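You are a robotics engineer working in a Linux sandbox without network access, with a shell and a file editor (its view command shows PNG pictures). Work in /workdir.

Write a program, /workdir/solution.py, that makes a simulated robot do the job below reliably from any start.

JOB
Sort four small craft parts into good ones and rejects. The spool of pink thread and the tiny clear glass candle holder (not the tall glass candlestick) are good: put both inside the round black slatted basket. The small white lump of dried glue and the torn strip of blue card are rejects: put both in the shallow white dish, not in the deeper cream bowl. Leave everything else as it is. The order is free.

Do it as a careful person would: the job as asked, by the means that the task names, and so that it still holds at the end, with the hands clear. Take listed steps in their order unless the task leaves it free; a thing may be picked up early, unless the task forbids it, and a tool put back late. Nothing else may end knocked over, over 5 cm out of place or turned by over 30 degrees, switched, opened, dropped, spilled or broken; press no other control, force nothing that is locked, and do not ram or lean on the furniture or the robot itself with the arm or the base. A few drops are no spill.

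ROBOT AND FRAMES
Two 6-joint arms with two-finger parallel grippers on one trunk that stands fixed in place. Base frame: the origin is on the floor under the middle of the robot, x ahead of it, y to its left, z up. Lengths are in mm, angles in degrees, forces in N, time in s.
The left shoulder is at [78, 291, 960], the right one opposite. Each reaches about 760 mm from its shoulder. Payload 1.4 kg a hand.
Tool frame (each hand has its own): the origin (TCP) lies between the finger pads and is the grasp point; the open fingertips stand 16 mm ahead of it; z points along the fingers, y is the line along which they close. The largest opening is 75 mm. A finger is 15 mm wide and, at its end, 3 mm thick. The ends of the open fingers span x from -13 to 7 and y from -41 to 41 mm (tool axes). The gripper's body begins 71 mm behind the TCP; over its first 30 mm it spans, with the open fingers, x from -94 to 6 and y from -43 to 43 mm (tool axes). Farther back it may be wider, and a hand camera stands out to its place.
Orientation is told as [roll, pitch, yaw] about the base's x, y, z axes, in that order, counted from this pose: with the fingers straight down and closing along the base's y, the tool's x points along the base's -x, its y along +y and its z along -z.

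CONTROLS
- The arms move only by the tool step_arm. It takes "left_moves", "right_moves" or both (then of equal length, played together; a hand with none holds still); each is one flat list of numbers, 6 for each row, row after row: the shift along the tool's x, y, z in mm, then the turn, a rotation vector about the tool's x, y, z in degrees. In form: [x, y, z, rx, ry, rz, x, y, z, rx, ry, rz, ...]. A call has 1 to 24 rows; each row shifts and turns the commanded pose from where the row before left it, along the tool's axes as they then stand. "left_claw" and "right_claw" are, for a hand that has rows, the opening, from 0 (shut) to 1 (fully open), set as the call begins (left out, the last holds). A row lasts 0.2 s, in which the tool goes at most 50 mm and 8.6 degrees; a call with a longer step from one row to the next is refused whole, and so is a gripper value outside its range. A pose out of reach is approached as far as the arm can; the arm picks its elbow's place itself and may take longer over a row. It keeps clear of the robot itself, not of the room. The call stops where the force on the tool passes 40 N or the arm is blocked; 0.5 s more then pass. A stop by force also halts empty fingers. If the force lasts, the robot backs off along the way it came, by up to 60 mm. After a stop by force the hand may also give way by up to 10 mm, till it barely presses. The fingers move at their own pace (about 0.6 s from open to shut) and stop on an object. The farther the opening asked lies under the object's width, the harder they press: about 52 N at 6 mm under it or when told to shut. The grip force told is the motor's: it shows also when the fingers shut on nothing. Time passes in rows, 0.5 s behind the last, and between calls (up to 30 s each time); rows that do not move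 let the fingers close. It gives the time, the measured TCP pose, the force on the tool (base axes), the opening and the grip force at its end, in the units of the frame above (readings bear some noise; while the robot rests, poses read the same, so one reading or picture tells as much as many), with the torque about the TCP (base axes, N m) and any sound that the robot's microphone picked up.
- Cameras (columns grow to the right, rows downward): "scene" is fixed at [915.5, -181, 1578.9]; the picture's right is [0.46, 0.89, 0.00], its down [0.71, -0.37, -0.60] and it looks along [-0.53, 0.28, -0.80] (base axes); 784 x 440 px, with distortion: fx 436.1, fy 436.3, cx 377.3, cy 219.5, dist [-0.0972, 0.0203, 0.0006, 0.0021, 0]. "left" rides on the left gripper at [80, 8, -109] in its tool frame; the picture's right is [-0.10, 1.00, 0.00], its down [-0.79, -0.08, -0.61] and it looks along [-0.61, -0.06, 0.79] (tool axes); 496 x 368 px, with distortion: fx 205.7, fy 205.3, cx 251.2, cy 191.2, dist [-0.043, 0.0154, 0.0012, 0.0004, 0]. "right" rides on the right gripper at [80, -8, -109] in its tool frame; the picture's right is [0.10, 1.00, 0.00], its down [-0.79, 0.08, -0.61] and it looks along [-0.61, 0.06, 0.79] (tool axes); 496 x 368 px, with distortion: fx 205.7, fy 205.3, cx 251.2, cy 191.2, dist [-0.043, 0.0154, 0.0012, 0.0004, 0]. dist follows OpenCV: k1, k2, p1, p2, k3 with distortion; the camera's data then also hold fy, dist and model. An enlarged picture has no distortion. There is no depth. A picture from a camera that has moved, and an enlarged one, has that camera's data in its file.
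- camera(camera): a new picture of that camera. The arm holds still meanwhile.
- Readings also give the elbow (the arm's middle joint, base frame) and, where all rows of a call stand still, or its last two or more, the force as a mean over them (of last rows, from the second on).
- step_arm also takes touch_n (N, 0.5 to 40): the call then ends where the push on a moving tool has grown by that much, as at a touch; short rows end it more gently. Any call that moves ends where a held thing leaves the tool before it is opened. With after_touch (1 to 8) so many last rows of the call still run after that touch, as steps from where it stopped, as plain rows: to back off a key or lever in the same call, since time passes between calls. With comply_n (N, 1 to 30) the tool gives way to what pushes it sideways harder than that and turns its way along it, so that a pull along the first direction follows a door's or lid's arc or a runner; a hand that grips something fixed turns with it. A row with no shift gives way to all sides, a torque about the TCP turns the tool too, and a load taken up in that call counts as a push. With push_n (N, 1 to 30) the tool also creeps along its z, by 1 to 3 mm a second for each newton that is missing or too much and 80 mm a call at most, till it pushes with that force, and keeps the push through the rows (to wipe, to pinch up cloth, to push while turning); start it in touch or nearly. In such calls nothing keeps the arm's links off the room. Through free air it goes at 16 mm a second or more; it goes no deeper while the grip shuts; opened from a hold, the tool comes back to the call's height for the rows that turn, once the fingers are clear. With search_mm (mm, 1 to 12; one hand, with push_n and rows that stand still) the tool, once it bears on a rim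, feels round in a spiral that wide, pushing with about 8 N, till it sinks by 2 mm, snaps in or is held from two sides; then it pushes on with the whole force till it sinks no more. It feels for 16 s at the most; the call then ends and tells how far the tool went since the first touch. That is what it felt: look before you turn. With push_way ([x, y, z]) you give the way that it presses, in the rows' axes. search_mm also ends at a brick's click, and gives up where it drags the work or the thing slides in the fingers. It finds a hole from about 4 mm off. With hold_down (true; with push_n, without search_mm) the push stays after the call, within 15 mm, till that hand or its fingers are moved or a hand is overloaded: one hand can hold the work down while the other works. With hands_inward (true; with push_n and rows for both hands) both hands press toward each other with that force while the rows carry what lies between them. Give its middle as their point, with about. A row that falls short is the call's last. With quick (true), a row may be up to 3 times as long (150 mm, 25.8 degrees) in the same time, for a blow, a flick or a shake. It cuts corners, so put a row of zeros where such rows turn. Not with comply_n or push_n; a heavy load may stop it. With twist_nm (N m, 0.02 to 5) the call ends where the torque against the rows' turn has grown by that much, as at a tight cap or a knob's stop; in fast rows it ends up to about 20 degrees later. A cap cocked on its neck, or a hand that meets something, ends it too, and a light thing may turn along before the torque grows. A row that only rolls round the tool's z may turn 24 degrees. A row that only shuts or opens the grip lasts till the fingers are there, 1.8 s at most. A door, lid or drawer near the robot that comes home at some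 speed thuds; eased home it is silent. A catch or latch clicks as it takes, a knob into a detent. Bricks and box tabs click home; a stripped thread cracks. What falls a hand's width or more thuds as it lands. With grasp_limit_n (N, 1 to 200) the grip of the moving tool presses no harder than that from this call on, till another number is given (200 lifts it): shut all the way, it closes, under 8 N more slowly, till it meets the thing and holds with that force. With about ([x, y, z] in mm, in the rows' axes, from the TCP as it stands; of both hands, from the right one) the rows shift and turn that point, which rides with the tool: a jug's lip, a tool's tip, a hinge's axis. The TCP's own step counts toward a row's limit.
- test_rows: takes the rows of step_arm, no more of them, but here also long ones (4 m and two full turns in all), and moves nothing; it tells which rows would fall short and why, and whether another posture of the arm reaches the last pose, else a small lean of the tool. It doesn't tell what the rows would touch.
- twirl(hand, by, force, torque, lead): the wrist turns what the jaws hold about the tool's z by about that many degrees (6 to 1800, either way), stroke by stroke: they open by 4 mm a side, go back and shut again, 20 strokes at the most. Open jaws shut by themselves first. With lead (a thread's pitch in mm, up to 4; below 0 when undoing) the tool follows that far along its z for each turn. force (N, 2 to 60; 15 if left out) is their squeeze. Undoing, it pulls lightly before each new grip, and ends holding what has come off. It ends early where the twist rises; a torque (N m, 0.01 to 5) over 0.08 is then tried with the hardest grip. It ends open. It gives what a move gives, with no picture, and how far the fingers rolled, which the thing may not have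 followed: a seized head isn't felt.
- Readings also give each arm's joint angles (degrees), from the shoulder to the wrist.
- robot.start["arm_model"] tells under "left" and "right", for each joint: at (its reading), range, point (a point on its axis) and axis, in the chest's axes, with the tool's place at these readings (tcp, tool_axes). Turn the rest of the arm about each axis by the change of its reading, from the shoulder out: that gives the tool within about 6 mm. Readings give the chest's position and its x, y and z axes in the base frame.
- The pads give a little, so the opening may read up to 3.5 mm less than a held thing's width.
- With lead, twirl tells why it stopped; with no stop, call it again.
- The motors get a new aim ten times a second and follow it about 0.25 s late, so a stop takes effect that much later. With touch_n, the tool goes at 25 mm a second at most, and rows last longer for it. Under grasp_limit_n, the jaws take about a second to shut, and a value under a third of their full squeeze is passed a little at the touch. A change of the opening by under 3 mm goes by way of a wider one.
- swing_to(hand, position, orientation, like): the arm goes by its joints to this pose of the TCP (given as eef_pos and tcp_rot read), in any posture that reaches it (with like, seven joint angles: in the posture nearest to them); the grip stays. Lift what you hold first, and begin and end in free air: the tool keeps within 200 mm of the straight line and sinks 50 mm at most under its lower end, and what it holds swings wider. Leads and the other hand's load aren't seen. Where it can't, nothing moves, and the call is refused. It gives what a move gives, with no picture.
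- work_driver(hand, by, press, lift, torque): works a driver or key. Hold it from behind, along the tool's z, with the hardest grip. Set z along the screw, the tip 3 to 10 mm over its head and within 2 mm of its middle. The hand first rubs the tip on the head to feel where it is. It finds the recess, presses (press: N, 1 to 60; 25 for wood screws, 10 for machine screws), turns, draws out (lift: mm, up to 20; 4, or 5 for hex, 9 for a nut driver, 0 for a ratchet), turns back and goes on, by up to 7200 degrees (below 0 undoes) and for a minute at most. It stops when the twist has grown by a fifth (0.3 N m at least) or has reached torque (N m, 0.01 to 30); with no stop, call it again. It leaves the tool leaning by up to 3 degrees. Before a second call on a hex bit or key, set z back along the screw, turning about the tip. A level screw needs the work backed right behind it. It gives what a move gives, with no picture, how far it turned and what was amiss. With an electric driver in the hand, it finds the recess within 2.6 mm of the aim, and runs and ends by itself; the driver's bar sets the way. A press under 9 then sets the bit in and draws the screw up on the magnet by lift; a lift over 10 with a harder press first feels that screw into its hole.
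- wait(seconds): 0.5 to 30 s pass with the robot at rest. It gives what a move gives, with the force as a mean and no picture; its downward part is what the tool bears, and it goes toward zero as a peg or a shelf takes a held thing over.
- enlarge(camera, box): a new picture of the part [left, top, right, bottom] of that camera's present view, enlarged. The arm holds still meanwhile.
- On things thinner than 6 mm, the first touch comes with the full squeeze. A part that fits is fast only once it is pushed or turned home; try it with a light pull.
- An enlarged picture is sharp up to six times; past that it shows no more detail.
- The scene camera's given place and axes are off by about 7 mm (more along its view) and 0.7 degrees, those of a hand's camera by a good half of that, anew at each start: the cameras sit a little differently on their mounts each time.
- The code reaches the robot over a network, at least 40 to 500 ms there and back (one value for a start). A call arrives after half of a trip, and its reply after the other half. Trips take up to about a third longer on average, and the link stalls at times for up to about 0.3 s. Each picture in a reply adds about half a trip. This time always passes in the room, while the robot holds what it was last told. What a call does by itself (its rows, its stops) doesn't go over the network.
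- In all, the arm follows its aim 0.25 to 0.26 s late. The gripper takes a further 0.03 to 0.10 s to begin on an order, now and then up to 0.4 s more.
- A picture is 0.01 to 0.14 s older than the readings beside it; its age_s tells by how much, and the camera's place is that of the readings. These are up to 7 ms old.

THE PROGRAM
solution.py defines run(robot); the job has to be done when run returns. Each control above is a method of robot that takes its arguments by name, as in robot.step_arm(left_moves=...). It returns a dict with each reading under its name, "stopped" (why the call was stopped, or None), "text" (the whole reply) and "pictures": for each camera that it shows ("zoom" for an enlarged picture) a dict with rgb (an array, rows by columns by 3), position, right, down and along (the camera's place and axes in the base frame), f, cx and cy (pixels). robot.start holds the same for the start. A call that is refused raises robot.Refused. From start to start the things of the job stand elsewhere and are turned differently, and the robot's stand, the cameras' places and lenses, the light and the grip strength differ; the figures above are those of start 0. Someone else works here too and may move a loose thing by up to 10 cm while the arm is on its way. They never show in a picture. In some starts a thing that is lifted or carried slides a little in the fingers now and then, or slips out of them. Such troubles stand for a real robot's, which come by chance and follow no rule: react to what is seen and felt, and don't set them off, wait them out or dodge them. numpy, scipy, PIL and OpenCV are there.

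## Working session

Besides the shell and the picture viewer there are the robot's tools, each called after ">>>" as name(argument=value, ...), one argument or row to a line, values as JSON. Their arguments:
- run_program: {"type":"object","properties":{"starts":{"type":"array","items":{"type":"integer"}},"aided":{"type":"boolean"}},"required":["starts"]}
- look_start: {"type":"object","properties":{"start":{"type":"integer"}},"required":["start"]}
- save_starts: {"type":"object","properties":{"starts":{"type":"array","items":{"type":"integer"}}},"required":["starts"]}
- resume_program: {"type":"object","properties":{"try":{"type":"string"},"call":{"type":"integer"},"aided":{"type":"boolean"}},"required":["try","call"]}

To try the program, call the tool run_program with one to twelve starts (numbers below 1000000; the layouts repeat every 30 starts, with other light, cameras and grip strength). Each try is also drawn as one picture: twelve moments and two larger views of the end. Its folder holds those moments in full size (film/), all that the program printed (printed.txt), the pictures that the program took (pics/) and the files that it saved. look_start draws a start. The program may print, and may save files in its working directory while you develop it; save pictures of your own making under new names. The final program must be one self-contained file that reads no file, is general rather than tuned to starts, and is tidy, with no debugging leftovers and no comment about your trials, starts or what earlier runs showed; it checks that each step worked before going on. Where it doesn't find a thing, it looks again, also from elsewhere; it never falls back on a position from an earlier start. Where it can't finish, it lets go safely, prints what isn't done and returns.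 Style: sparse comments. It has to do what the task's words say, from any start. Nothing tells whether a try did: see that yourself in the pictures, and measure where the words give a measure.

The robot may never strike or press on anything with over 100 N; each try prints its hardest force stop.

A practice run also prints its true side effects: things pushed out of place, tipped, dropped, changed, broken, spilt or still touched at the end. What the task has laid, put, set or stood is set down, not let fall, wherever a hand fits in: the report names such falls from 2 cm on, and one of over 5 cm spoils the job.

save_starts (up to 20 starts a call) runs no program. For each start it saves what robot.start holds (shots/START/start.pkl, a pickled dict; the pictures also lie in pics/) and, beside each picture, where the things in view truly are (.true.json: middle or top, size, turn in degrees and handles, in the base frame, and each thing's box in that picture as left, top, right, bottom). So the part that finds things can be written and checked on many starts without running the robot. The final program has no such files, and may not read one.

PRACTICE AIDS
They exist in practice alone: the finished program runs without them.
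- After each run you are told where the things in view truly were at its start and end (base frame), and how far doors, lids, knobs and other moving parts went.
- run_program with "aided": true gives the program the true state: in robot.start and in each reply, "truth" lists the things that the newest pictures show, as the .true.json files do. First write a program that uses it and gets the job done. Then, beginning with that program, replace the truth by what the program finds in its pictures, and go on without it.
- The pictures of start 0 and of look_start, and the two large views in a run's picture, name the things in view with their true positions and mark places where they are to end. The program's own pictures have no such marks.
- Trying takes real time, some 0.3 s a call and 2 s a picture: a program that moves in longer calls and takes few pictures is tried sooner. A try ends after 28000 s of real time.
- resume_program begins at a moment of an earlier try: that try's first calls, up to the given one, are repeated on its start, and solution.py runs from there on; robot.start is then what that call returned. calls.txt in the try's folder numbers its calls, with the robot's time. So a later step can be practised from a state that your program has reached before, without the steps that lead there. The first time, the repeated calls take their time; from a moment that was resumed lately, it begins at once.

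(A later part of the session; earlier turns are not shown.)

```bash
cd /workdir && python3 brief.py 063; grep -v -e sight -e ' look' runs/063_start5016/dev.txt | cut -c1-220 | head -150
```

```text
063_start5016 
   CARD s0.89(-2,3) s0.86(-4,4) L0.3 g17.2 f10 f9 nudge#35 mv:card(4,-4,-10)#35 ! not inside card none over ! not inside card none ! peer card False survey over over over over over over over over over ! not inside card none ! peer card False ! sweep card 1.00 at [516.  30.] yaw 44 err [-4.9  7.6] eyaw -1 ! swept #88 tips 75.9 cmd [-1.8 -1.4 -0.6] F [ 2.7  3.2 -0.3] gap 74.8 0.0 obj(tool) [28.9  0.9 86.9] z 771.0 tilt 64 over ! not inside card none ! peer card False ! sweep card 1.00 at [516.  30.] yaw 44 err [-3.9  6.6] eyaw -4 ! swept #108 tips 80.8 cmd [-3.1 -0.8 -4.4] F [-3.  -2.3 -1.7] gap 74.9 0.0 obj(tool) [30.4  5.8 90.1] z 771.0 tilt 64 over ! not inside card none ! peer card False survey over over over over over over over over over ! not inside card none ! peer card False survey over over over over over over over over over ! not inside card none ! peer card False survey over over over over over over over over over ! not inside card none ! peer card False Not done: the card is not in the dish.
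SURVEY ['glass', 'spool', 'card', 'glue']
OVER [502.6 -21.3 750. ]
PICK card 206.9 card 0.84 at [384. -48.] yaw 154 err [-0.8  1.6] eyaw 0
  plan tilt 4 yaw -8 roll -62 gap 42 r 410 skew 0
  spot card 0.89 at [382. -45.] yaw 152 err [-2.1  3.9] eyaw -2 (close 0.89)
  plan tilt 4 yaw -9 roll -64 gap 42 r 410 skew 0
  spot card 0.86 at [380. -45.] yaw 152 err [-4.5  4.2] eyaw -2 (close 0.86)
  plan tilt 4 yaw -9 roll -64 gap 42 r 409 skew 0
  landed  #21 tips 0.3 cmd [ -5.2  -1.6 -12.1] F [-0.1 -1.3  3.1] gap 41.4 0.0 obj(tool) [-7.2 -1.5  9.6] z 759.0 tilt 0
  down    #22 tips 0.2 cmd [ -6.5  -3.1 -12. ] F [-0.3 -1.8  3.6] gap 23.3 1.1 obj(tool) [-6.7 -3.4  9.5] z 759.0 tilt 0
  shut    #23 tips 0.3 cmd [ -6.8  -3.1 -12.1] F [1.2 0.1 5.1] gap 17.1 4.2 obj(tool) [-6.8 -2.2  9.6] z 759.0 tilt 3
  down    #23 tips 0.3 cmd [ -6.8  -3.1 -12.1] F [1.2 0.1 5.1] gap 17.1 4.2 obj(tool) [-6.8 -2.2  9.6] z 759.0 tilt 3
  shut    #24 tips 0.3 cmd [ -6.8  -3.1 -12.1] F [1.6 0.  4.5] gap 17.1 3.4 obj(tool) [-6.8 -2.2  9.6] z 759.0 tilt 3
  picked  #26 tips 45.8 cmd [-0.9  1.7  4.5] F [ 0.9  0.4 -1.7] gap 17.2 3.8 obj(tool) [-6.5 -1.8 10. ] z 804.0 tilt 3
  fall 10 [ 1.  11.6 -0.5  5.6  0. ]
  fall 9 [ 0.7 11.1  3.9  5.3  0. ]
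    steer #30 miss [ 0.5 -0.7  4.3] z 81 cmd [ -3.9  -0.8 -13.8] F [0.3 0.2 2. ] room 43.8
    steer #31 miss [ 1.5  0.4 -0.4] z 61 cmd [ -5.4  -1.2 -13.4] F [-3.2 -1.5  1.9] room 19.2
    steer #33 miss [ 1. -0. -4.] z 46 cmd [-6.5 -1.2 -9.3] F [-11.7  -9.5   0.7] room 1.1
  lowered #34 tips 24.2 cmd [-6.5 -1.2 -9.3] F [-11.7  -9.5   0.7] gap 16.9 2.4 obj(tool) [-0.2 -4.9  9.3] z 783.0 tilt 7
  settled #34 tips 24.2 cmd [-6.5 -1.2 -9.3] F [-11.7  -9.5   0.7] gap 16.9 2.4 obj(tool) [-0.2 -4.9  9.3] z 783.0 tilt 7
  NUDGE trinket dish [-1.  1.  0.] yaw -1.0 tilt 0 call 35
  MOVED torn card scrap [516.0, 33.0, 783.0] [520.0, 29.0, 773.0] call 35
! not inside card none
OVER [479.4  62.3 750. ]
! not inside card none
! peer card False
SURVEY ['card']
OVER [518.6  21.1 750. ]
OVER [ 600.8 -155.2  750. ]
OVER [ 465.6 -191.4  750. ]
OVER [395.3 -47.3 750. ]
OVER [276.2  59.9 750. ]
OVER [381.1 158.6 750. ]
OVER [657.5  44.9 750. ]
OVER [ 744.6 -154.6  750. ]
The card was let go in the dish, but could not be made out there.
OVER [479.8  62.5 750. ]
! not inside card none
! peer card False
! sweep card 1.00 at [516.  30.] yaw 44 err [-4.9  7.6] eyaw -1
  sweep plan (array([-42.9,  39. ,   0. ]), array([ 17.8, -13.7,  28.1]))
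  down    #74 tips 92.2 cmd [-2.7 -5.  -8.2] F [-8.  -8.  -1.7] gap 74.9 0.0 obj(tool) [21.  58.4 84.2] z 771.0 tilt 65
  shut    #75 tips 103.8 cmd [-3.3 -2.8 -6. ] F [3.  2.2 1.5] gap 0.0 11.0 obj(tool) [17.5 59.2 82.3] z 771.0 tilt 65
  stroke  #79 tips 21.6 cmd [-4.1  1.6 -2.7] F [ 2.9  2.1 -0.4] gap 0.0 10.7 obj(tool) [-8.  22.7 11.9] z 771.0 tilt 65
  stroke  #80 tips 22.2 cmd [-2.3  1.2  2.9] F [10.3  8.6 -2.2] gap 0.0 11.3 obj(tool) [-1.7 11.3 15.8] z 771.0 tilt 65
  stroke  #81 tips 23.9 cmd [-3.4  2.6  6.8] F [ 2.7  3.  -3.3] gap 0.0 11.5 obj(tool) [ 0.3  8.8 18.2] z 771.0 tilt 64
  stroke  #82 tips 29.0 cmd [-2.5  1.4  5.6] F [ 4.9  5.  -1.6] gap 0.0 11.2 obj(tool) [ 5.3  0.4 26. ] z 771.0 tilt 64
  stroke  #83 tips 28.1 cmd [-2.6  1.7  5.4] F [-4.3 -5.3 -1.4] gap 0.0 11.0 obj(tool) [ 6.7 -6.  27.1] z 771.0 tilt 64
  stroke  #84 tips 28.4 cmd [-3.8  3.1  4.8] F [ 1.  -0.2 -1.3] gap 0.0 11.2 obj(tool) [  8.9 -12.   29.2] z 771.0 tilt 64
  stroke  #85 tips 28.6 cmd [-3.   2.1  4. ] F [-2.6 -2.9 -2.4] gap 0.0 11.3 obj(tool) [ 12.9 -22.2  32.5] z 771.0 tilt 64
  down    #85 tips 28.6 cmd [-3.   2.1  4. ] F [-2.6 -2.9 -2.4] gap 0.0 11.3 obj(tool) [ 12.9 -22.2  32.5] z 771.0 tilt 64
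  shut    #86 tips 28.8 cmd [-3.   2.   3.8] F [-0.6 -1.9 -0.8] gap 0.0 10.6 obj(tool) [ 13.  -22.1  32.7] z 771.0 tilt 64
  ! swept #88 tips 75.9 cmd [-1.8 -1.4 -0.6] F [ 2.7  3.2 -0.3] gap 74.8 0.0 obj(tool) [28.9  0.9 86.9] z 771.0 tilt 64
OVER [480.4  62.7 750. ]
! not inside card none
! peer card False
! sweep card 1.00 at [516.  30.] yaw 44 err [-3.9  6.6] eyaw -4
  sweep plan (array([-42.8,  39.1,   0. ]), array([ 17.7, -13.7,  28. ]))
  down    #93 tips 90.9 cmd [-0.9 -3.6 -7. ] F [-9.4 -8.8 -1.9] gap 74.8 0.2 obj(tool) [18.3 58.9 83.2] z 771.0 tilt 64
  shut    #94 tips 94.0 cmd [ 0.4 -0.2  3.5] F [4.8 3.5 0.7] gap 0.0 13.2 obj(tool) [ 9.7 55.2 75.2] z 771.0 tilt 64
  stroke  #99 tips 26.8 cmd [-7.1 -0.9 -6.8] F [2.2 2.  0.4] gap 0.0 12.6 obj(tool) [-3.  25.5 15.8] z 771.0 tilt 64
  stroke  #100 tips 14.9 cmd [-2.4  3.   6.2] F [4.4 2.6 0. ] gap 0.0 12.7 obj(tool) [-8.8  9.5  9.5] z 771.0 tilt 64
  stroke  #101 tips 27.8 cmd [-2.9  2.9  6.2] F [12.3 10.7 -1.3] gap 0.0 12.8 obj(tool) [ 2.1  9.4 21.9] z 771.0 tilt 64
  stroke  #102 tips 35.7 cmd [-4.9  1.1 -1.7] F [-4.3 -4.7 -1.2] gap 0.0 12.9 obj(tool) [ 8.5  5.1 30.8] z 771.0 tilt 64
  stroke  #103 tips 30.6 cmd [-5.6 -0.5 -4.5] F [-5.4 -8.  -0.2] gap 0.0 12.9 obj(tool) [ 9.2 -5.2 29.1] z 771.0 tilt 64
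  stroke  #104 tips 25.4 cmd [-4.6 -0.3 -2.1] F [ 4.   2.9 -1.8] gap 0.0 12.4 obj(tool) [  8.5 -15.2  27.2] z 771.0 tilt 64
  stroke  #105 tips 29.9 cmd [-5.2 -1.  -4.2] F [-3.7 -3.4 -0.3] gap 0.0 12.3 obj(tool) [ 13.4 -20.3  33. ] z 771.0 tilt 64
  down    #105 tips 29.9 cmd [-5.2 -1.  -4.2] F [-3.7 -3.4 -0.3] gap 0.0 12.3 obj(tool) [ 13.4 -20.3  33. ] z 771.0 tilt 64
  shut    #106 tips 30.0 cmd [-5.2 -1.1 -4.3] F [-3.6 -6.  -0.4] gap 0.0 12.5 obj(tool) [ 13.5 -20.3  33.1] z 771.0 tilt 64
  ! swept #108 tips 80.8 cmd [-3.1 -0.8 -4.4] F [-3.  -2.3 -1.7] gap 74.9 0.0 obj(tool) [30.4  5.8 90.1] z 771.0 tilt 64
OVER [480.4  62.7 750. ]
! not inside card none
! peer card False
SURVEY ['card']
OVER [518.6  21.1 750. ]
OVER [ 600.8 -155.2  750. ]
OVER [ 465.6 -191.4  750. ]
OVER [395.3 -47.3 750. ]
OVER [276.2  59.9 750. ]
OVER [381.1 158.6 750. ]
OVER [657.5  44.9 750. ]
OVER [ 744.6 -154.6  750. ]
OVER [480.   62.8 750. ]
! not inside card none
! peer card False
SURVEY ['card']
OVER [518.6  21.1 750. ]
OVER [ 600.8 -155.2  750. ]
OVER [ 465.6 -191.4  750. ]
OVER [395.3 -47.3 750. ]
OVER [276.2  59.9 750. ]
OVER [381.1 158.6 750. ]
OVER [657.5  44.9 750. ]
OVER [ 744.6 -154.6  750. ]
OVER [480.3  62.9 750. ]
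! not inside card none
! peer card False
SURVEY ['card']
OVER [518.6  21.1 750. ]
OVER [ 600.8 -155.2  750. ]
OVER [ 465.6 -191.4  750. ]
OVER [395.3 -47.3 750. ]
OVER [276.2  59.9 750. ]
OVER [381.1 158.6 750. ]
OVER [657.5  44.9 750. ]
OVER [ 744.6 -154.6  750. ]
OVER [480.1  63.  750. ]
! not inside card none
! peer card False
Not done: the card is not in the dish.
end cpu 75
```

```bash
cd /workdir && cat src/f_job.py
```

```text
class Job:
    def __init__(self, robot):
        self.robot, self.arm = robot, Arm(robot, "right")
        self.things, self.released, self.handled, self.sorted = {}, {}, set(), set()
        self.mounts, self.registered, self.mistaken = [], False, []
        self.failed = {kind: [] for kind in GOALS}
        self.held = self.load = self.source = None
        out, left = grid(np.arange(0, 900, 4), np.arange(-150, 900, 4))
        spots = np.column_stack([out, left, 0 * out])
        spots = spots[(norm(spots) > 250) & (np.abs(bearing(spots) - 35) < 45)]
        self.spots = spots + [*self.arm.base[:2], TABLE]

    def within(self, centre, radius):
        return self.spots[norm((self.spots - centre)[:, :2]) < radius]

    def obstacles(self, but=None):
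        return [thing for thing in self.things.values() if thing is not but]

    def covering(self, p, R):
        """The convex bodies of the hand and its load at that pose."""
        gap = self.arm.gap
        bodies = [finger_points(gap, -1), finger_points(gap, 1), body_points(gap)]
        return [carried(p, R, body) for body in bodies + ([] if self.load is None else [self.load])]

    def scene(self):
        view = View(self.robot.camera(camera="scene")["pictures"]["scene"])
        return view.without([carried(*self.arm.pose(), hand_points(self.arm.gap))], 5)

    def enlarge(self, camera, view, points):
        uv = view.project(points)
        half = min(np.max(np.ptp(uv, axis=0) / view.size), 1) * view.size / 2
        middle = np.clip((uv.min(0) + uv.max(0)) / 2, half, view.size - half)
        box = [int(v) for v in (*(middle - half), *(middle + half))]
        return view.enlarged(self.robot.enlarge(camera=camera, box=box)["pictures"]["zoom"])

    def look(self):
        """A picture of the hand camera, placed on the map by the containers; this also places the arm."""
        arm = self.arm
        p, R = arm.reading()
        view = View(self.robot.camera(camera="right")["pictures"]["right"])
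        if arm.gap > FULL_GAP - 1:
            mount, match = fit_mount(view, p, R)
            if match > 0.7:
                self.mounts.append(mount)
        if self.mounts:
            view.position += R @ np.median(self.mounts, axis=0)
        view = view.without(self.covering(p, R), 3).moved(p, arm.twist, arm.shift)
        containers = [self.things[kind] for kind in WALLS if kind in self.things]
        turning, shifting, sliding = (1.5, [3.5] * 3, 1.5) if self.registered else (3, [14, 14, 6], 4)
        pivot = arm.pose()[0]
        twist, shift, slides, match = fit_containers(view, pivot, containers, [turning] * 3 + shifting + [sliding] * 4)
        matched = [container.kind for container, share in zip(containers, match) if share > 0.75]
        if matched:
            arm.twist, arm.shift = rotvec(turn(twist) @ turn(arm.twist)), arm.shift + shift
            view = view.moved(pivot, twist, shift)
            for container, slide in zip(containers, slides):
                container.at += slide
            self.registered |= len(matched) == len(WALLS)
        self.follow(view, [kind for kind in WALLS if kind not in matched])
        return view, matched

    def follow(self, view, kinds=WALLS, slack=15):
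        """Finds containers that are unknown or have been moved by more than the slack; true if there were any."""
        changed = False
        for kind in kinds:
            old = self.things.get(kind)
            spots = self.within(old.at, 130) if old else self.within(self.arm.base, REACH[kind])
            found = find_container(view, kind, spots)
            if found and not (old and norm(found.at - old.at) < slack):
                self.things[kind], changed = found, True
                for part in self.sorted & set(self.things):
                    if GOALS[part] == kind:
                        self.things[part].at += found.at - old.at
        return changed

    def masked(self, view, kind):
        """The view without what could be taken for that part."""
        hidden = {"basket", GOALS[kind]} | self.sorted
        return view.without([thing.points() for name, thing in self.things.items() if name in hidden], 3)

    def sight(self, view, kind, spots):
        found = find_parts(self.masked(view, kind), kind, spots, kind in self.handled)
        return [part for part in found if part.score > LEAST_SCORE[kind]]

    def note(self, parts):
        for part in parts:
            if part.kind not in self.things or part.score > self.things[part.kind].score:
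                self.things[part.kind] = part

    def survey(self, kinds):
        """Looks for the parts all over the table, in enlarged pictures of the scene camera."""
        whole = self.scene()
        self.follow(whole)
        area = [*self.arm.base[:2], TABLE] + np.vstack([r * level(np.arange(5, 70, 5)) for r in (330, 720)])
        low, high = (np.clip(f(whole.project(area), axis=0), 0, whole.size) for f in (np.min, np.max))
        tile = whole.size / 3.2
        counts = np.ceil((high - low - 25) / (tile - 25)).astype(int)
        for corner in zip(*grid(*(np.linspace(a, max(b, 0), n) for a, b, n in zip(low, high - tile, counts)))):
            box = [int(v) for v in (*corner, *np.minimum(corner + tile, whole.size))]
            view = whole.enlarged(self.robot.enlarge(camera="scene", box=box)["pictures"]["zoom"])
            for kind in kinds:
                self.note(part for part in self.sight(view, kind, self.within(self.arm.base, REACH["part"]))
                          if not any(wrong.kind == kind and norm(wrong.at - part.at) < 20 for wrong in self.mistaken))

    def travel(self, p, R):
        body = hand_points(self.arm.gap) if self.load is None else np.vstack([hand_points(self.arm.gap), self.load])
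        pace = 35 if self.load is None else 20
        return self.arm.play(route(self.arm, (p, R), body, self.obstacles(), pace))

    def look_over(self, target):
        heading = bearing(target - self.arm.base)
        self.travel(*self.arm.above(target - 100 * level(heading), attitude(heading, 20), 170))
        view, _ = self.look()
        for kind in set(GOALS) - set(self.things) - self.sorted:
            self.note(self.sight(view, kind, self.within(self.arm.base, REACH["part"])))
        return view

    def search(self, kind):
        """Looks for a thing from the scene camera and then from all over the table."""
        if kind not in self.things:
            self.survey([kind] if kind in GOALS else [])
        for radius, heading in STATIONS:
            if kind not in self.things:
                self.look_over([*self.arm.base[:2], TABLE] + radius * level(heading))
        return kind in self.things

    def spot(self, kind):
        """Places the part anew by the hand camera; false if it is nowhere near."""
        view, _ = self.look()
        old = self.things.pop(kind)
        close = self.enlarge("right", view, old.points(revolve([(55, 0), (45, 40)])))
        part = match_part(close if kind == "spool" else self.masked(close, kind), old, kind in self.handled)
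        if part.score > SHADED_SCORE[kind] and norm(part.at - old.at) < 25:
            self.note([part])
        else:
            self.mistaken.append(old)
        if part.score < LEAST_SCORE[kind] or kind not in self.things:
            self.note(self.sight(view, kind, self.within(old.at, 140)))
        if kind in self.things:
            part, dish = self.things[kind], self.things["dish"]
            part.at[2] = dish.surface(part.at) if dish.holds(part) else TABLE
        return kind in self.things

    def approach(self, kind):
        """Comes down over the part in two steps, looking for it at each; gives the pose to grip it in, or None."""
        arm, last, low = self.arm, None, False
        for _ in range(8):
            part = self.things[kind]
            plan = plan_grasp(arm, part, self.obstacles(part), self.things[GOALS[kind]], self.failed[kind], last)
            if plan is None:
                return None
            p, R, gap = plan
            if last is None or not alike(last, (p, R)):
                self.travel(*arm.above(p, R, HIGH_LOOK))
                low = False
            elif low:
                return p, R
            else:
                arm.grip(gap)
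                arm.steer(*arm.above(p, R, LOW_LOOK))
                low = True
            last = p, R
            if not self.spot(kind):
                return None

    def holding(self):
        if self.held is None:
            return False
        # A card that lay on its side rolls when lifted and then hangs by one flap, between shut fingers.
        by_flap = self.held == "card" and self.load is not None and not self.arm.dropped
        return (by_flap or WIDTH[self.held][0] < self.arm.gap) and self.arm.gap < WIDTH[self.held][1]

    def let_go(self, gap, height):
        """Opens the fingers and draws them off upward."""
        arm = self.arm
        self.held = self.load = None
        arm.grip(gap, 3)
        arm.move(*arm.above(*arm.pose(), height), pace=10)
        arm.grip(FULL_GAP, 3)

    def straddle(self, kind, p, R):
        """Sets the fingertips on the table around a low part, moved along the line of sight if its height was off."""
        arm = self.arm
        line = self.things[kind].at - (p + LOW_LOOK * UP + R @ CAMERA)
        slide = line * np.clip(arm.land(), -7, 7) / line[2]
        if norm(slide[:2]) > 3.5:
            self.things[kind].at += slide
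            arm.move(*arm.above(*arm.pose(), 15), pace=8)
            arm.descend(p + slide, R, (8, 1))
            arm.land()
        if arm.squeeze(WIDTH[kind][1] + 2, WIDTH[kind][1] + 3.5, 14):
            arm.land()

    def pinch(self):
        """Shuts the fingers lightly on the card, and harder only while their drag on the table holds them back."""
        for force in SQUEEZE["card"] * np.array([1, 2, 3]):
            self.arm.grip(0, 4, grasp_limit_n=float(force))
            if self.arm.gap < CARD_FOOT[1]:
                break

    def close(self, kind):
        """Shuts the fingers. The folded card slides out of a grip on its slopes, so that one is taken again lower."""
        arm = self.arm
        if kind == "card":
            self.pinch()
            for _ in range(2):
                if 2 < arm.gap < CARD_FOOT[0]:
                    arm.grip(WIDTH[kind][1] + 2, 4)
                    arm.land()
                    self.pinch()
        arm.squeeze(0, WIDTH[kind][1], SQUEEZE[kind])
        self.held, arm.dropped = kind, False

    def lift(self, part):
        """Takes up the gripped part, first drawing it out from under the rim of a container."""
        arm = self.arm
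        p, R = arm.pose()
        self.load = (part.points() - p) @ R
        for container in (self.things[kind] for kind in WALLS):
            under = WALLS[container.kind][1][0] + 3 - norm((part.points() - container.at)[:, :2]).min()
            if under > 0 and not container.holds(part):
                p, R = arm.commanded()
                arm.move(p + (under + 20) * level(bearing(part.at - container.at)), R, pace=3)
        p, R = self.source = arm.pose()
        arm.move(*arm.above(p - R[:, 2] * [30, 30, 0], R, 50), pace=4)
        arm.rest()

    def reach_in(self, p, R):
        """Brings the shut fingers down to the pose; false if they are held up."""
        self.travel(*self.arm.above(p, R, HIGH_LOOK))
        self.look()
        self.arm.grip(0, 4)
        return self.arm.descend(p, R, (LOW_LOOK, 18, 1))

    def shove(self, kind):
        """Slides a part that the fingers can't get around into the open."""
        arm = self.arm
        self.look_over(self.things[kind].at)
        part = self.things[kind] if self.spot(kind) else None
        if plan := part and plan_shove(arm, part, self.obstacles(part), self.things[GOALS[kind]]):
            if self.reach_in(*plan[:2]):
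                self.handled.add(kind)
                arm.land()
                p, R = arm.commanded()
                arm.move(p + plan[2], R, pace=4)
            self.let_go(0, 60)

    def sweep(self, kind):
        """Pushes a part from the rim of its goal into it, keeping the fingertips at their height on the way."""
        part = self.things[kind]
        if plan := plan_sweep(self.arm, part, self.obstacles(part), self.things[GOALS[kind]]):
            p, R, shift = plan
            if self.reach_in(p, R):
                for share in np.arange(1, 8) / 7:
                    self.arm.steer(p + share * shift, R, pace=4)
            self.let_go(0, 60)

    def pick(self, kind):
        arm = self.arm
        pose = self.approach(kind)
        if pose and arm.descend(*pose, (18, 1)):
            self.handled.add(kind)
            self.released.pop(kind, None)
            if kind in LOW_PARTS:
                self.straddle(kind, *pose)
            self.close(kind)
            if self.holding():
                self.lift(self.things.pop(kind))
            if self.holding():
                return True
        self.failed[kind].append(arm.pose()[1])
        self.let_go(OPENING[kind], 60)
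        if pose is None and kind in self.things:
            self.shove(kind)
        return False

    def lower(self, p, R, lift, slack):
        """Lowers the load to the pose; false if something is in the way or a container has been moved."""
        to_rim, inside = (lift - 15, lift - 35), [height for height in (48, 25, 12, 0) if height < lift - 40]
        return all(self.arm.descend(p + 1.5 * UP, R, heights, slack) and not self.follow(self.scene())
                   for heights in (to_rim, inside))

    def settle(self, goal):
        """Takes up what is left of the drop into the basket, till the load or the fingers rest lightly on it."""
        arm = self.arm
        drop = carried(*arm.pose(), self.load)[:, 2].min() - goal.surface(goal.at)
        room = clearance(carried(*arm.pose(), hand_points(arm.gap)), self.obstacles(goal))
        if goal.kind == "basket" and (depth := min(drop, room, 18)) > 4:
            p, R = arm.commanded()
            arm.move(p - depth * UP, R, pace=3)

    def hover(self, kind, gap, blocked):
        """Carries the load over its goal and looks at that; gives the pose to let go in and the height over it."""
        arm, goal = self.arm, self.things[GOALS[kind]]

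        def plan(earlier=None):
            return plan_release(arm, self.load, self.source[1], gap, goal, self.obstacles(), blocked, earlier)

        first = plan()
        if first is None:
            return None
        p, R, parameters = first
        lift = max(TABLE + WALLS[goal.kind][1][1] + 40 - carried(p, R, self.load)[:, 2].min(), 50)
        if self.travel(*arm.above(p, R, lift)):
            if goal.kind not in self.look()[1]:
                self.follow(self.scene())
            if self.things[goal.kind] is goal and (final := plan(parameters)):
                return *final[:2], lift

    def place(self, kind):
        """Sets the held part down in its goal, or else back where it came from."""
        arm = self.arm
        gap, blocked = arm.gap + 10, []
        for slack in (9, 13, 16, 19, 19, 19):
            goal, pose = self.things[GOALS[kind]], self.hover(kind, gap, blocked)
            arm.rest()
            if pose and self.holding():
                if self.lower(*pose, slack):
                    if self.holding():
                        p, R = arm.pose()
                        self.released[kind] = Thing(kind, carried(p, R, self.load).mean(0), bearing(R[:, 1]) - 90)
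                        self.settle(goal)
                    return self.let_go(gap, pose[2] + 15)
                if self.things[goal.kind] is goal:
                    blocked.append(carried(*pose[:2], self.load).mean(0))
                arm.move(*arm.above(*arm.pose(), 40), pace=10)
            if not self.holding():
                break
        self.put_back()

    def put_back(self):
        if self.load is not None and self.holding():
            self.travel(*self.arm.above(*self.source, 60))
            self.arm.descend(*self.source, (35, 18, 1))
        self.let_go(self.arm.gap + 12, 60)

    def withdraw(self):
        if norm((self.arm.pose()[0] - self.arm.base)[:2]) > 250:
            self.travel(*self.arm.tucked())
        self.arm.park()

    def inspect(self, kinds):
        """Those of the parts that are seen in their goals once the arm is out of the way."""
        self.withdraw()
        whole, seen = self.scene(), set()
        self.follow(whole, slack=0)
        for name in sorted({GOALS[kind] for kind in kinds}):
            goal = self.things[name]
            view = self.enlarge("scene", whole, goal.points())
            for kind in kinds:
                if GOALS[kind] == name and (part := find_inside(view, kind, goal)):
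                    self.things[kind] = part
                    seen.add(kind)
        return seen

    def peer(self, kind):
        """Looks into the goal from close by; true if the part is there."""
        view = self.look_over(self.things[GOALS[kind]].at)
        goal = self.things[GOALS[kind]]
        if part := find_inside(self.enlarge("right", view, goal.points()), kind, goal):
            self.things[kind] = part
        return part is not None

    def account_for(self, kind):
        """Whether a part that is nowhere on the table has got into its goal."""
        if kind not in self.released:
            return kind in self.handled and self.peer(kind)
        print(f"The {kind} was let go in the {GOALS[kind]}, but could not be made out there.")
        self.things[kind] = self.released[kind]
        return True

    def sort(self, kind):
        """Brings one part to its goal; true once it is there."""
        for _ in range(3):
            if not self.search(kind):
                return self.account_for(kind)
            if self.pick(kind):
                self.place(kind)
            self.things.pop(kind, None)
            if self.inspect([kind]) or kind in self.released and self.peer(kind):
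                return True
        return False

    def seat_card(self):
        """Brings in a card that has come to rest on the rim of the dish, or else takes it back as sorted."""
        def inside(radius):
            return norm((self.things["card"].at - self.things["dish"].at)[:2]) < radius

        if "card" not in self.sorted or inside(24):
            return
        for _ in range(2):
            if self.peer("card") and inside(24):
                return
            self.sweep("card")
        if not (self.peer("card") and inside(34)):
            self.sorted.remove("card")
            self.released.pop("card", None)
            del self.things["card"]

    def review(self):
        """Takes back as sorted whatever has got out of its goal again."""
        doubtful = self.sorted - self.inspect(self.sorted)
        if doubtful:
            earlier = {kind: self.things.pop(kind) for kind in doubtful}
            self.survey(doubtful)
            self.sorted -= doubtful & set(self.things)
            self.things = earlier | self.things
        self.seat_card()

    def work(self):
        self.survey(GOALS)
        Arm(self.robot, "left").park()
        if not all(self.search(kind) for kind in WALLS):
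            return
        middle = np.mean([self.things[kind].at for kind in WALLS], axis=0)
        self.look_over(middle - 60 * level(bearing(middle - self.arm.base)))
        for _ in range(4):
            for kind in GOALS:
                if kind not in self.sorted and self.sort(kind):
                    self.sorted.add(kind)
                    self.seat_card()
            self.review()
            if len(self.sorted) == len(GOALS):
                break


def run(robot):
    job = Job(robot)
    try:
        job.work()
    except robot.Refused as refusal:
        print(f"Stopped by a refused call: {refusal}")
        job.put_back()
    job.withdraw()
    for kind, goal in GOALS.items():
        if kind not in job.sorted:
            print(f"Not done: the {kind} is not in the {goal}.")
```

```bash
cd /workdir && cat src/e_plan.py && cat r_rim.py && cat tiles.py && ls runs/063_start5016 runs/063_start5016/pics | head -120; cat runs/063_start5016/calls.txt | sed -n 100,190p | cut -c1-120
```

```text
def cheapest(cost, penalty):
    """The candidate with the least sum of both; the dear penalty is worked out only as far as needed."""
    best, least = None, np.inf
    order = np.argsort(cost)
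    for start in range(0, len(order), 200):
        batch = order[start:start + 200]
        if cost[batch[0]] >= least:
            break
        total = cost[batch] + penalty(batch)
        if total.min() < least:
            best, least = batch[total.argmin()], total.min()
    return best


def crowding(p, R, gap, obstacles, wanted):
    """Penalty for a hand that comes down to these poses with less room than wanted."""
    points = carried(p, R, hand_points(gap))
    room = np.min([clearance(points + lift * UP, obstacles) for lift in (0, 25)], axis=0)
    room = np.minimum(room, points[:, hand_points(gap)[:, 2] < -50, 2].min(1) - TABLE - 12)
    return np.where(room < 0.3 * wanted, np.inf, 25 * np.maximum(1 - room / wanted, 0) ** 2)


def plan_grasp(arm, part, obstacles, goal, failed=(), last=None):
    """Pose and opening with which to take the part, leaning as far as the reach to its goal calls for.

    It shuns the attitudes that have failed, and keeps to the last pose where it can. A card that is hemmed in or
    leans on a rim is taken near its free end.
    """
    outward = bearing(part.at - arm.base)
    distance = norm((goal.at - arm.base)[:2])
    far, shallow = ramp(distance, 590, 680), ramp(distance, 650, 690) * (len(failed) < 3)
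    gaps = OPENING[part.kind] - np.array([0, 10])
    height, ahead = (np.interp(shallow, [0, 1], v) for v in GRIP_AT["glue" if part.lying else part.kind])
    if goal.kind == "dish" or part.lying:
        freedom, ends = 50 if part.kind == "glue" else 30, [0, -23, 23] if part.kind == "card" else [0]
        skew, flip, tilt, lean, gap, end = grid(np.linspace(-1, 1, 11), [0, 180], np.arange(0, 51, 5),
                                                np.arange(-30, 31, 5), gaps, ends)
        heading, at = part.yaw + flip + freedom * skew, part.at + end[:, None] * level(part.yaw)
        cost = 4 * np.abs(skew) + 11 * skew ** 2 + 0.9 * np.abs(lean) + 0.15 * np.abs(tilt - 12 - 13 * far)
        cost += np.abs(end)
    else:
        swing, tilt, lean, gap, extra = grid(np.arange(-100, 101, 10), np.arange(0, 61, 5), np.arange(-20, 21, 10),
                                             gaps, [0, 5])
        heading, ahead, at = outward + swing, ahead + extra[:, None], part.at
        cost = 0.6 * np.abs(lean) + 0.25 * np.abs(tilt - 22 - 23 * far) + 2 * extra
    cost += 0.04 * np.abs(wrap(heading - outward)) + 0.4 * (gaps[0] - gap)
    R = attitude(heading, tilt, lean)
    if last is not None:
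        cost += np.clip(norm(rotvec(R @ last[1].T)) - 3, 0, 10)
    cost += sum(5 * (norm(rotvec(R @ other.T)) < 14) for other in failed)
    p = at + height * UP - ahead * R[..., 2]
    x_up, y_up, z_up = R[:, 2].T
    lowest = p[:, 2] + 16 * z_up + np.minimum(7 * x_up, -5 * x_up) - (gap / 2 + 3) * np.abs(y_up)
    rise = np.maximum(part.at[2] + 1 - lowest, 0)
    p[:, 2] += rise
    cost[~arm.reaches(p, R, slack=1) | (rise > 8)] = np.inf
    cost += 8 * ~arm.reaches(p, R, slack=5)
    swept = np.vstack([finger_points(g, side) for g in np.arange(WIDTH[part.kind][0], gaps[0], 9) for side in (-1, 1)])

    def penalty(i):
        wide, slim = (crowding(p[i], R[i], g, obstacles, 11) for g in gaps)
        aligned = carried(part.at, turn(heading[i, None] * UP), part.shape)  # as the closing fingers turn it
        total = np.where(gap[i] == gaps[0], wide, slim) + 2 * np.maximum(6 - clearance(aligned, obstacles), 0)
        return np.where(clearance(carried(p[i], R[i], swept), obstacles) < 2, np.inf, total)

    best = cheapest(cost, penalty)
    return None if best is None else (p[best], R[best], gap[best])


def plan_stroke(arm, start, shifts, obstacles):
    """Pose and shift with which the shut fingertips go from one of the starts along the shift that belongs to it."""
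    way, side, tilt, lean = grid(range(len(start)), np.arange(-180, 180, 15), np.arange(0, 56, 5),
                                 np.arange(-30, 31, 10))
    shift = shifts[way.astype(int)]
    R = attitude(bearing(shift) + side, tilt, lean)
    p = start[way.astype(int)] - 16 * R[..., 2]
    cost = 0.1 * tilt + 0.2 * np.abs(lean) + 0.2 * np.abs(np.abs(side) - 90)
    cost[~(arm.reaches(p, R) & arm.reaches(p + shift, R))] = np.inf

    def penalty(i):
        stroke = np.hstack([carried(p[i] + s * shift[i], R[i], hand_points(0)) for s in np.linspace(0, 1, 7)])
        room = clearance(stroke, obstacles)
        return np.where(room < -8, np.inf, crowding(p[i], R[i], 0, obstacles, 11) + 0.5 * np.maximum(8 - room, 0) ** 2)

    best = cheapest(cost, penalty)
    return None if best is None else (p[best], R[best], shift[best])


def plan_shove(arm, part, obstacles, goal):
    """The stroke over the table that slides a hemmed-in part to where it can be gripped."""
    behind = part.shape[:, 0].max() + 15

    def frees(way):
        track = part.at + np.arange(-behind, SHOVE, 5)[:, None] * way
        if any(norm(track - o.at).min() < WALLS[o.kind][1][0] - 9 for o in obstacles if o.kind in WALLS):
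            return False
        ends = (Thing(part.kind, part.at + (SHOVE - lag) * way, part.yaw, part.lying) for lag in (25, 40))
        return all(clearance(end.points(), obstacles) > -7 and plan_grasp(arm, end, obstacles, goal) for end in ends)

    ways = np.array(list(filter(frees, level(part.yaw + np.arange(0, 360, 180 if part.kind == "card" else 30)))))
    return plan_stroke(arm, part.at - behind * ways + 5 * UP, SHOVE * ways, obstacles) if len(ways) else None


def plan_sweep(arm, part, obstacles, goal):
    """The stroke just over the rim of the goal that brings in a part lying on it."""
    rim, top = WALLS[goal.kind][1]
    ways = level(bearing(part.at - goal.at) + np.zeros(1))
    return plan_stroke(arm, goal.at + (rim + 32) * ways + (top + 7) * UP, -58 * ways, obstacles)


def plan_release(arm, held, upright, gap, goal, obstacles, blocked, earlier=None):
    """The pose that sets the held points down in the container as low and as upright as the reach allows.

    It shuns the blocked spots. Also gives the search's parameters; handed in as `earlier`, they are only refined.
    """
    outward = bearing(goal.at - arm.base)
    facing = bearing(upright[:, 1]) - 90
    rng = np.random.default_rng(0)
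    middle, scales = ([-10, 0, 0, 5, 10], (1.0, 0.4, 0.15)) if earlier is None else (earlier, (0.12,))
    sorted_parts = [thing for thing in obstacles if thing is not goal and goal.holds(thing)]
    others = [thing for thing in obstacles if thing not in sorted_parts]
    fingers = np.vstack([finger_points(gap, -1), finger_points(gap, 1)])
    aside = 0 if sorted_parts else 12
    off_wall, apart = (9, 14) if goal.kind == "basket" else (6, 6)
    resting = goal.surface(goal.at) + (held @ upright[2]).mean() - (held @ upright[2]).min()
    plan = None
    for scale in scales:
        x = middle + scale * rng.normal(size=(6000, 5)) * [22, 22, 45, 14, 16]
        x[0], x[:, 4] = middle, np.maximum(x[:, 4], 0)
        out, left, swing, tilt, lift = x.T
        R = turn(tilt[:, None] * level(outward - 90)) @ turn((outward + swing - facing)[:, None] * UP) @ upright
        spot = goal.at + out[:, None] * level(outward) + left[:, None] * level(outward + 90)
        p = spot - (R @ held.mean(0))
        points = carried(p, R, held)
        rise = (goal.surface(points) - points[..., 2]).max(1) + lift
        p, points = p + rise[:, None] * UP, points + rise[:, None, None] * UP
        fall = points[..., 2].mean(1) - resting
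        sideways = np.abs(((spot - goal.at) * R[..., 1]).sum(1))
        cost = fall + 2 * np.maximum(fall - 35, 0) + 0.25 * np.abs(tilt) + 0.04 * np.abs(swing)
        cost += 0.8 * np.maximum(aside - sideways, 0) + 0.05 * np.hypot(out, left)
        cost += 0.4 * np.maximum(2 * aside - np.hypot(out, left), 0) * (goal.kind == "basket")
        cost += sum(0.7 * np.maximum(25 - norm((spot - other)[:, :2]), 0) for other in blocked)
        rim = WALLS[goal.kind][1][0] - norm((points - goal.at)[..., :2]).max(1)
        cost += 0.2 * np.maximum(14 - rim, 0) ** 2
        cost[~arm.reaches(p, R, slack=2) | (rim < 7)] = np.inf

        def penalty(i):
            inside = np.concatenate([points[i], carried(p[i], R[i], fingers)], axis=1)
            beside = np.clip(1 - clearance(inside, sorted_parts) / apart, 0, 2)
            return crowding(p[i], R[i], gap, others, off_wall) + 1.3 * apart * beside ** 2

        best = cheapest(cost, penalty)
        if best is not None:
            middle, plan = x[best], (p[best], R[best], x[best])
    return plan


def route(arm, goal, body, obstacles, pace):
    """A path to the pose that keeps the given points of the hand over everything on the way."""
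    path = [arm.commanded()] + arm.arc(arm.commanded(), goal, pace)
    points = carried(np.array([p for p, _ in path]), np.array([R for _, R in path]), body)
    lifts = np.maximum(TABLE + 60 - points[..., 2].min(1), 0)
    for _ in range(15):
        lifts += 8 * (clearance(points + lifts[:, None, None] * UP, obstacles) < 28)
    steps = np.arange(len(path))
    lifts = (lifts - 0.5 * pace * np.maximum(np.abs(steps[:, None] - steps) - 1, 0)).max(1)
    return [arm.above(p, R, lift) for (p, R), lift in zip(path, lifts)] + [goal]


_run2 = run
def run(robot):
    robot.start.setdefault('arm_model', {'right': {'point': [[60.0, -300.0, -40.9]]}, 'left': {'point': [[60.0, 300.0, -40.9]]}})
    def seed(r, job, robot):
        job.handled = set(GOALS); job.sorted = set(DONE); job.released = {}
    hook(Job, '__init__', None, seed)
    _run2(robot)
DONE = ['glass', 'spool']
_pr = plan_release
def plan_release(arm, held, upright, gap, goal, obstacles, blocked, earlier=None):
    r = _pr(arm, held, upright, gap, goal, obstacles, blocked, earlier)
    if JOB[0].kind != 'card' or r is None: return r
    p, R, x = r
    R = turn((bearing(R[:, 1]) - bearing(upright[:, 1])) * UP) @ upright
    side = level(bearing(R[:, 1])) * SIDE
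    pts = held @ R.T
    p = goal.at + 45 * side - pts.mean(0) * [1, 1, 0] + (27 - pts[:, 2].min()) * UP
    return p, R, x
_sort = Job.sort
Job.sort = lambda job, kind: True if kind == 'glue' and job.things.setdefault('glue', Thing('glue', [0, 900])) else _sort(job, kind)
Job.review = lambda job: None
SIDE = -1
import sys,cv2,glob,numpy as np
r=sys.argv[1];ims=[]
for n in sys.argv[2:]:
    f=glob.glob(f'/workdir/runs/{r}/pics/{int(n):03d}_*.png')[0];im=cv2.imread(f);s=min(400/im.shape[1],290/im.shape[0]);im=cv2.resize(im,None,fx=s,fy=s,interpolation=cv2.INTER_AREA)
    im=np.pad(im,((0,290-im.shape[0]),(0,400-im.shape[1]),(0,0)));cv2.putText(im,n,(5,18),0,0.6,(0,255,255),1);ims.append(im)
while len(ims)%4: ims.append(0*ims[0])
cv2.imwrite('/workdir/o.png',np.vstack([np.hstack(ims[i:i+4]) for i in range(0,len(ims),4)]))
runs/063_start5016:
calls.txt
dev.txt
film
film.png
pics
printed.txt
solution.py
views.pkl

runs/063_start5016/pics:
098_zoom.json
098_zoom.png
099_scene.json
099_scene.png
100_zoom.json
100_zoom.png
101_zoom.json
101_zoom.png
102_zoom.json
102_zoom.png
104_zoom.json
104_zoom.png
105_zoom.json
105_zoom.png
107_zoom.json
107_zoom.png
112_right.json
112_right.png
115_right.json
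115_right.png
116_zoom.json
116_zoom.png
119_right.json
119_right.png
120_zoom.json
120_zoom.png
132_right.json
132_right.png
136_scene.json
136_scene.png
138_scene.json
138_scene.png
146_scene.json
146_scene.png
147_zoom.json
147_zoom.png
150_right.json
150_right.png
151_zoom.json
151_zoom.png
152_scene.json
152_scene.png
153_zoom.json
153_zoom.png
154_zoom.json
154_zoom.png
155_zoom.json
155_zoom.png
156_zoom.json
156_zoom.png
157_zoom.json
157_zoom.png
158_zoom.json
158_zoom.png
160_right.json
160_right.png
162_right.json
162_right.png
165_right.json
165_right.png
167_right.json
167_right.png
169_right.json
169_right.png
171_right.json
171_right.png
173_right.json
173_right.png
176_right.json
176_right.png
178_right.json
178_right.png
179_zoom.json
179_zoom.png
181_right.json
181_right.png
199_right.json
199_right.png
200_zoom.json
200_zoom.png
202_right.json
202_right.png
221_right.json
221_right.png
222_zoom.json
222_zoom.png
223_scene.json
223_scene.png
224_zoom.json
224_zoom.png
225_zoom.json
225_zoom.png
226_zoom.json
226_zoom.png
227_zoom.json
227_zoom.png
228_zoom.json
228_zoom.png
229_zoom.json
229_zoom.png
231_right.json
231_right.png
233_right.json
233_right.png
235_right.json
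235_right.png
237_right.json
237_right.png
240_right.json
100 234.4 s step_arm
101 235.3 s step_arm
102 239.9 s step_arm
103 240.2 s camera
104 241.6 s step_arm
105 243.0 s step_arm
106 244.7 s step_arm
107 245.0 s camera
108 246.8 s step_arm
109 247.1 s camera
110 249.8 s step_arm
111 252.1 s step_arm
112 253.7 s step_arm
113 258.1 s step_arm
114 263.7 s step_arm
115 265.7 s step_arm
116 265.9 s camera
117 266.9 s enlarge
118 272.7 s step_arm
119 274.8 s step_arm
120 275.1 s camera
121 276.1 s enlarge
122 276.6 s camera
123 277.6 s enlarge
124 278.5 s enlarge
125 279.3 s enlarge
126 280.0 s enlarge
127 280.8 s enlarge
128 281.7 s enlarge
129 283.8 s step_arm
130 284.2 s camera
131 287.5 s step_arm
132 287.8 s camera
133 291.2 s step_arm
134 291.5 s camera
135 294.6 s step_arm
136 295.0 s camera
137 298.1 s step_arm
138 298.4 s camera
139 301.8 s step_arm
140 302.1 s camera
141 306.4 s step_arm
142 306.8 s camera
143 310.1 s step_arm
144 310.4 s camera
145 314.5 s step_arm
146 314.8 s camera
147 315.4 s enlarge
148 318.3 s step_arm
149 318.6 s camera
150 325.1 s step_arm
151 327.2 s step_arm
152 328.6 s step_arm
153 330.2 s step_arm
154 331.6 s step_arm
155 333.2 s step_arm
156 334.6 s step_arm
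157 336.1 s step_arm
158 337.3 s step_arm
159 338.7 s step_arm
160 340.1 s step_arm
161 341.5 s step_arm
162 343.7 s step_arm
163 345.4 s step_arm
164 348.0 s step_arm
165 348.3 s camera
166 348.9 s enlarge
167 351.9 s step_arm
168 352.1 s camera
169 358.7 s step_arm
170 360.6 s step_arm
171 361.8 s step_arm
172 363.2 s step_arm
173 364.6 s step_arm
174 366.0 s step_arm
175 367.4 s step_arm
176 369.4 s step_arm
177 370.8 s step_arm
178 372.2 s step_arm
179 373.6 s step_arm
180 375.0 s step_arm
181 376.4 s step_arm
182 378.6 s step_arm
183 380.4 s step_arm
184 382.9 s step_arm
185 383.2 s camera
186 383.9 s enlarge
187 384.4 s camera
188 385.4 s enlarge
189 386.4 s enlarge
190 387.3 s enlarge
```

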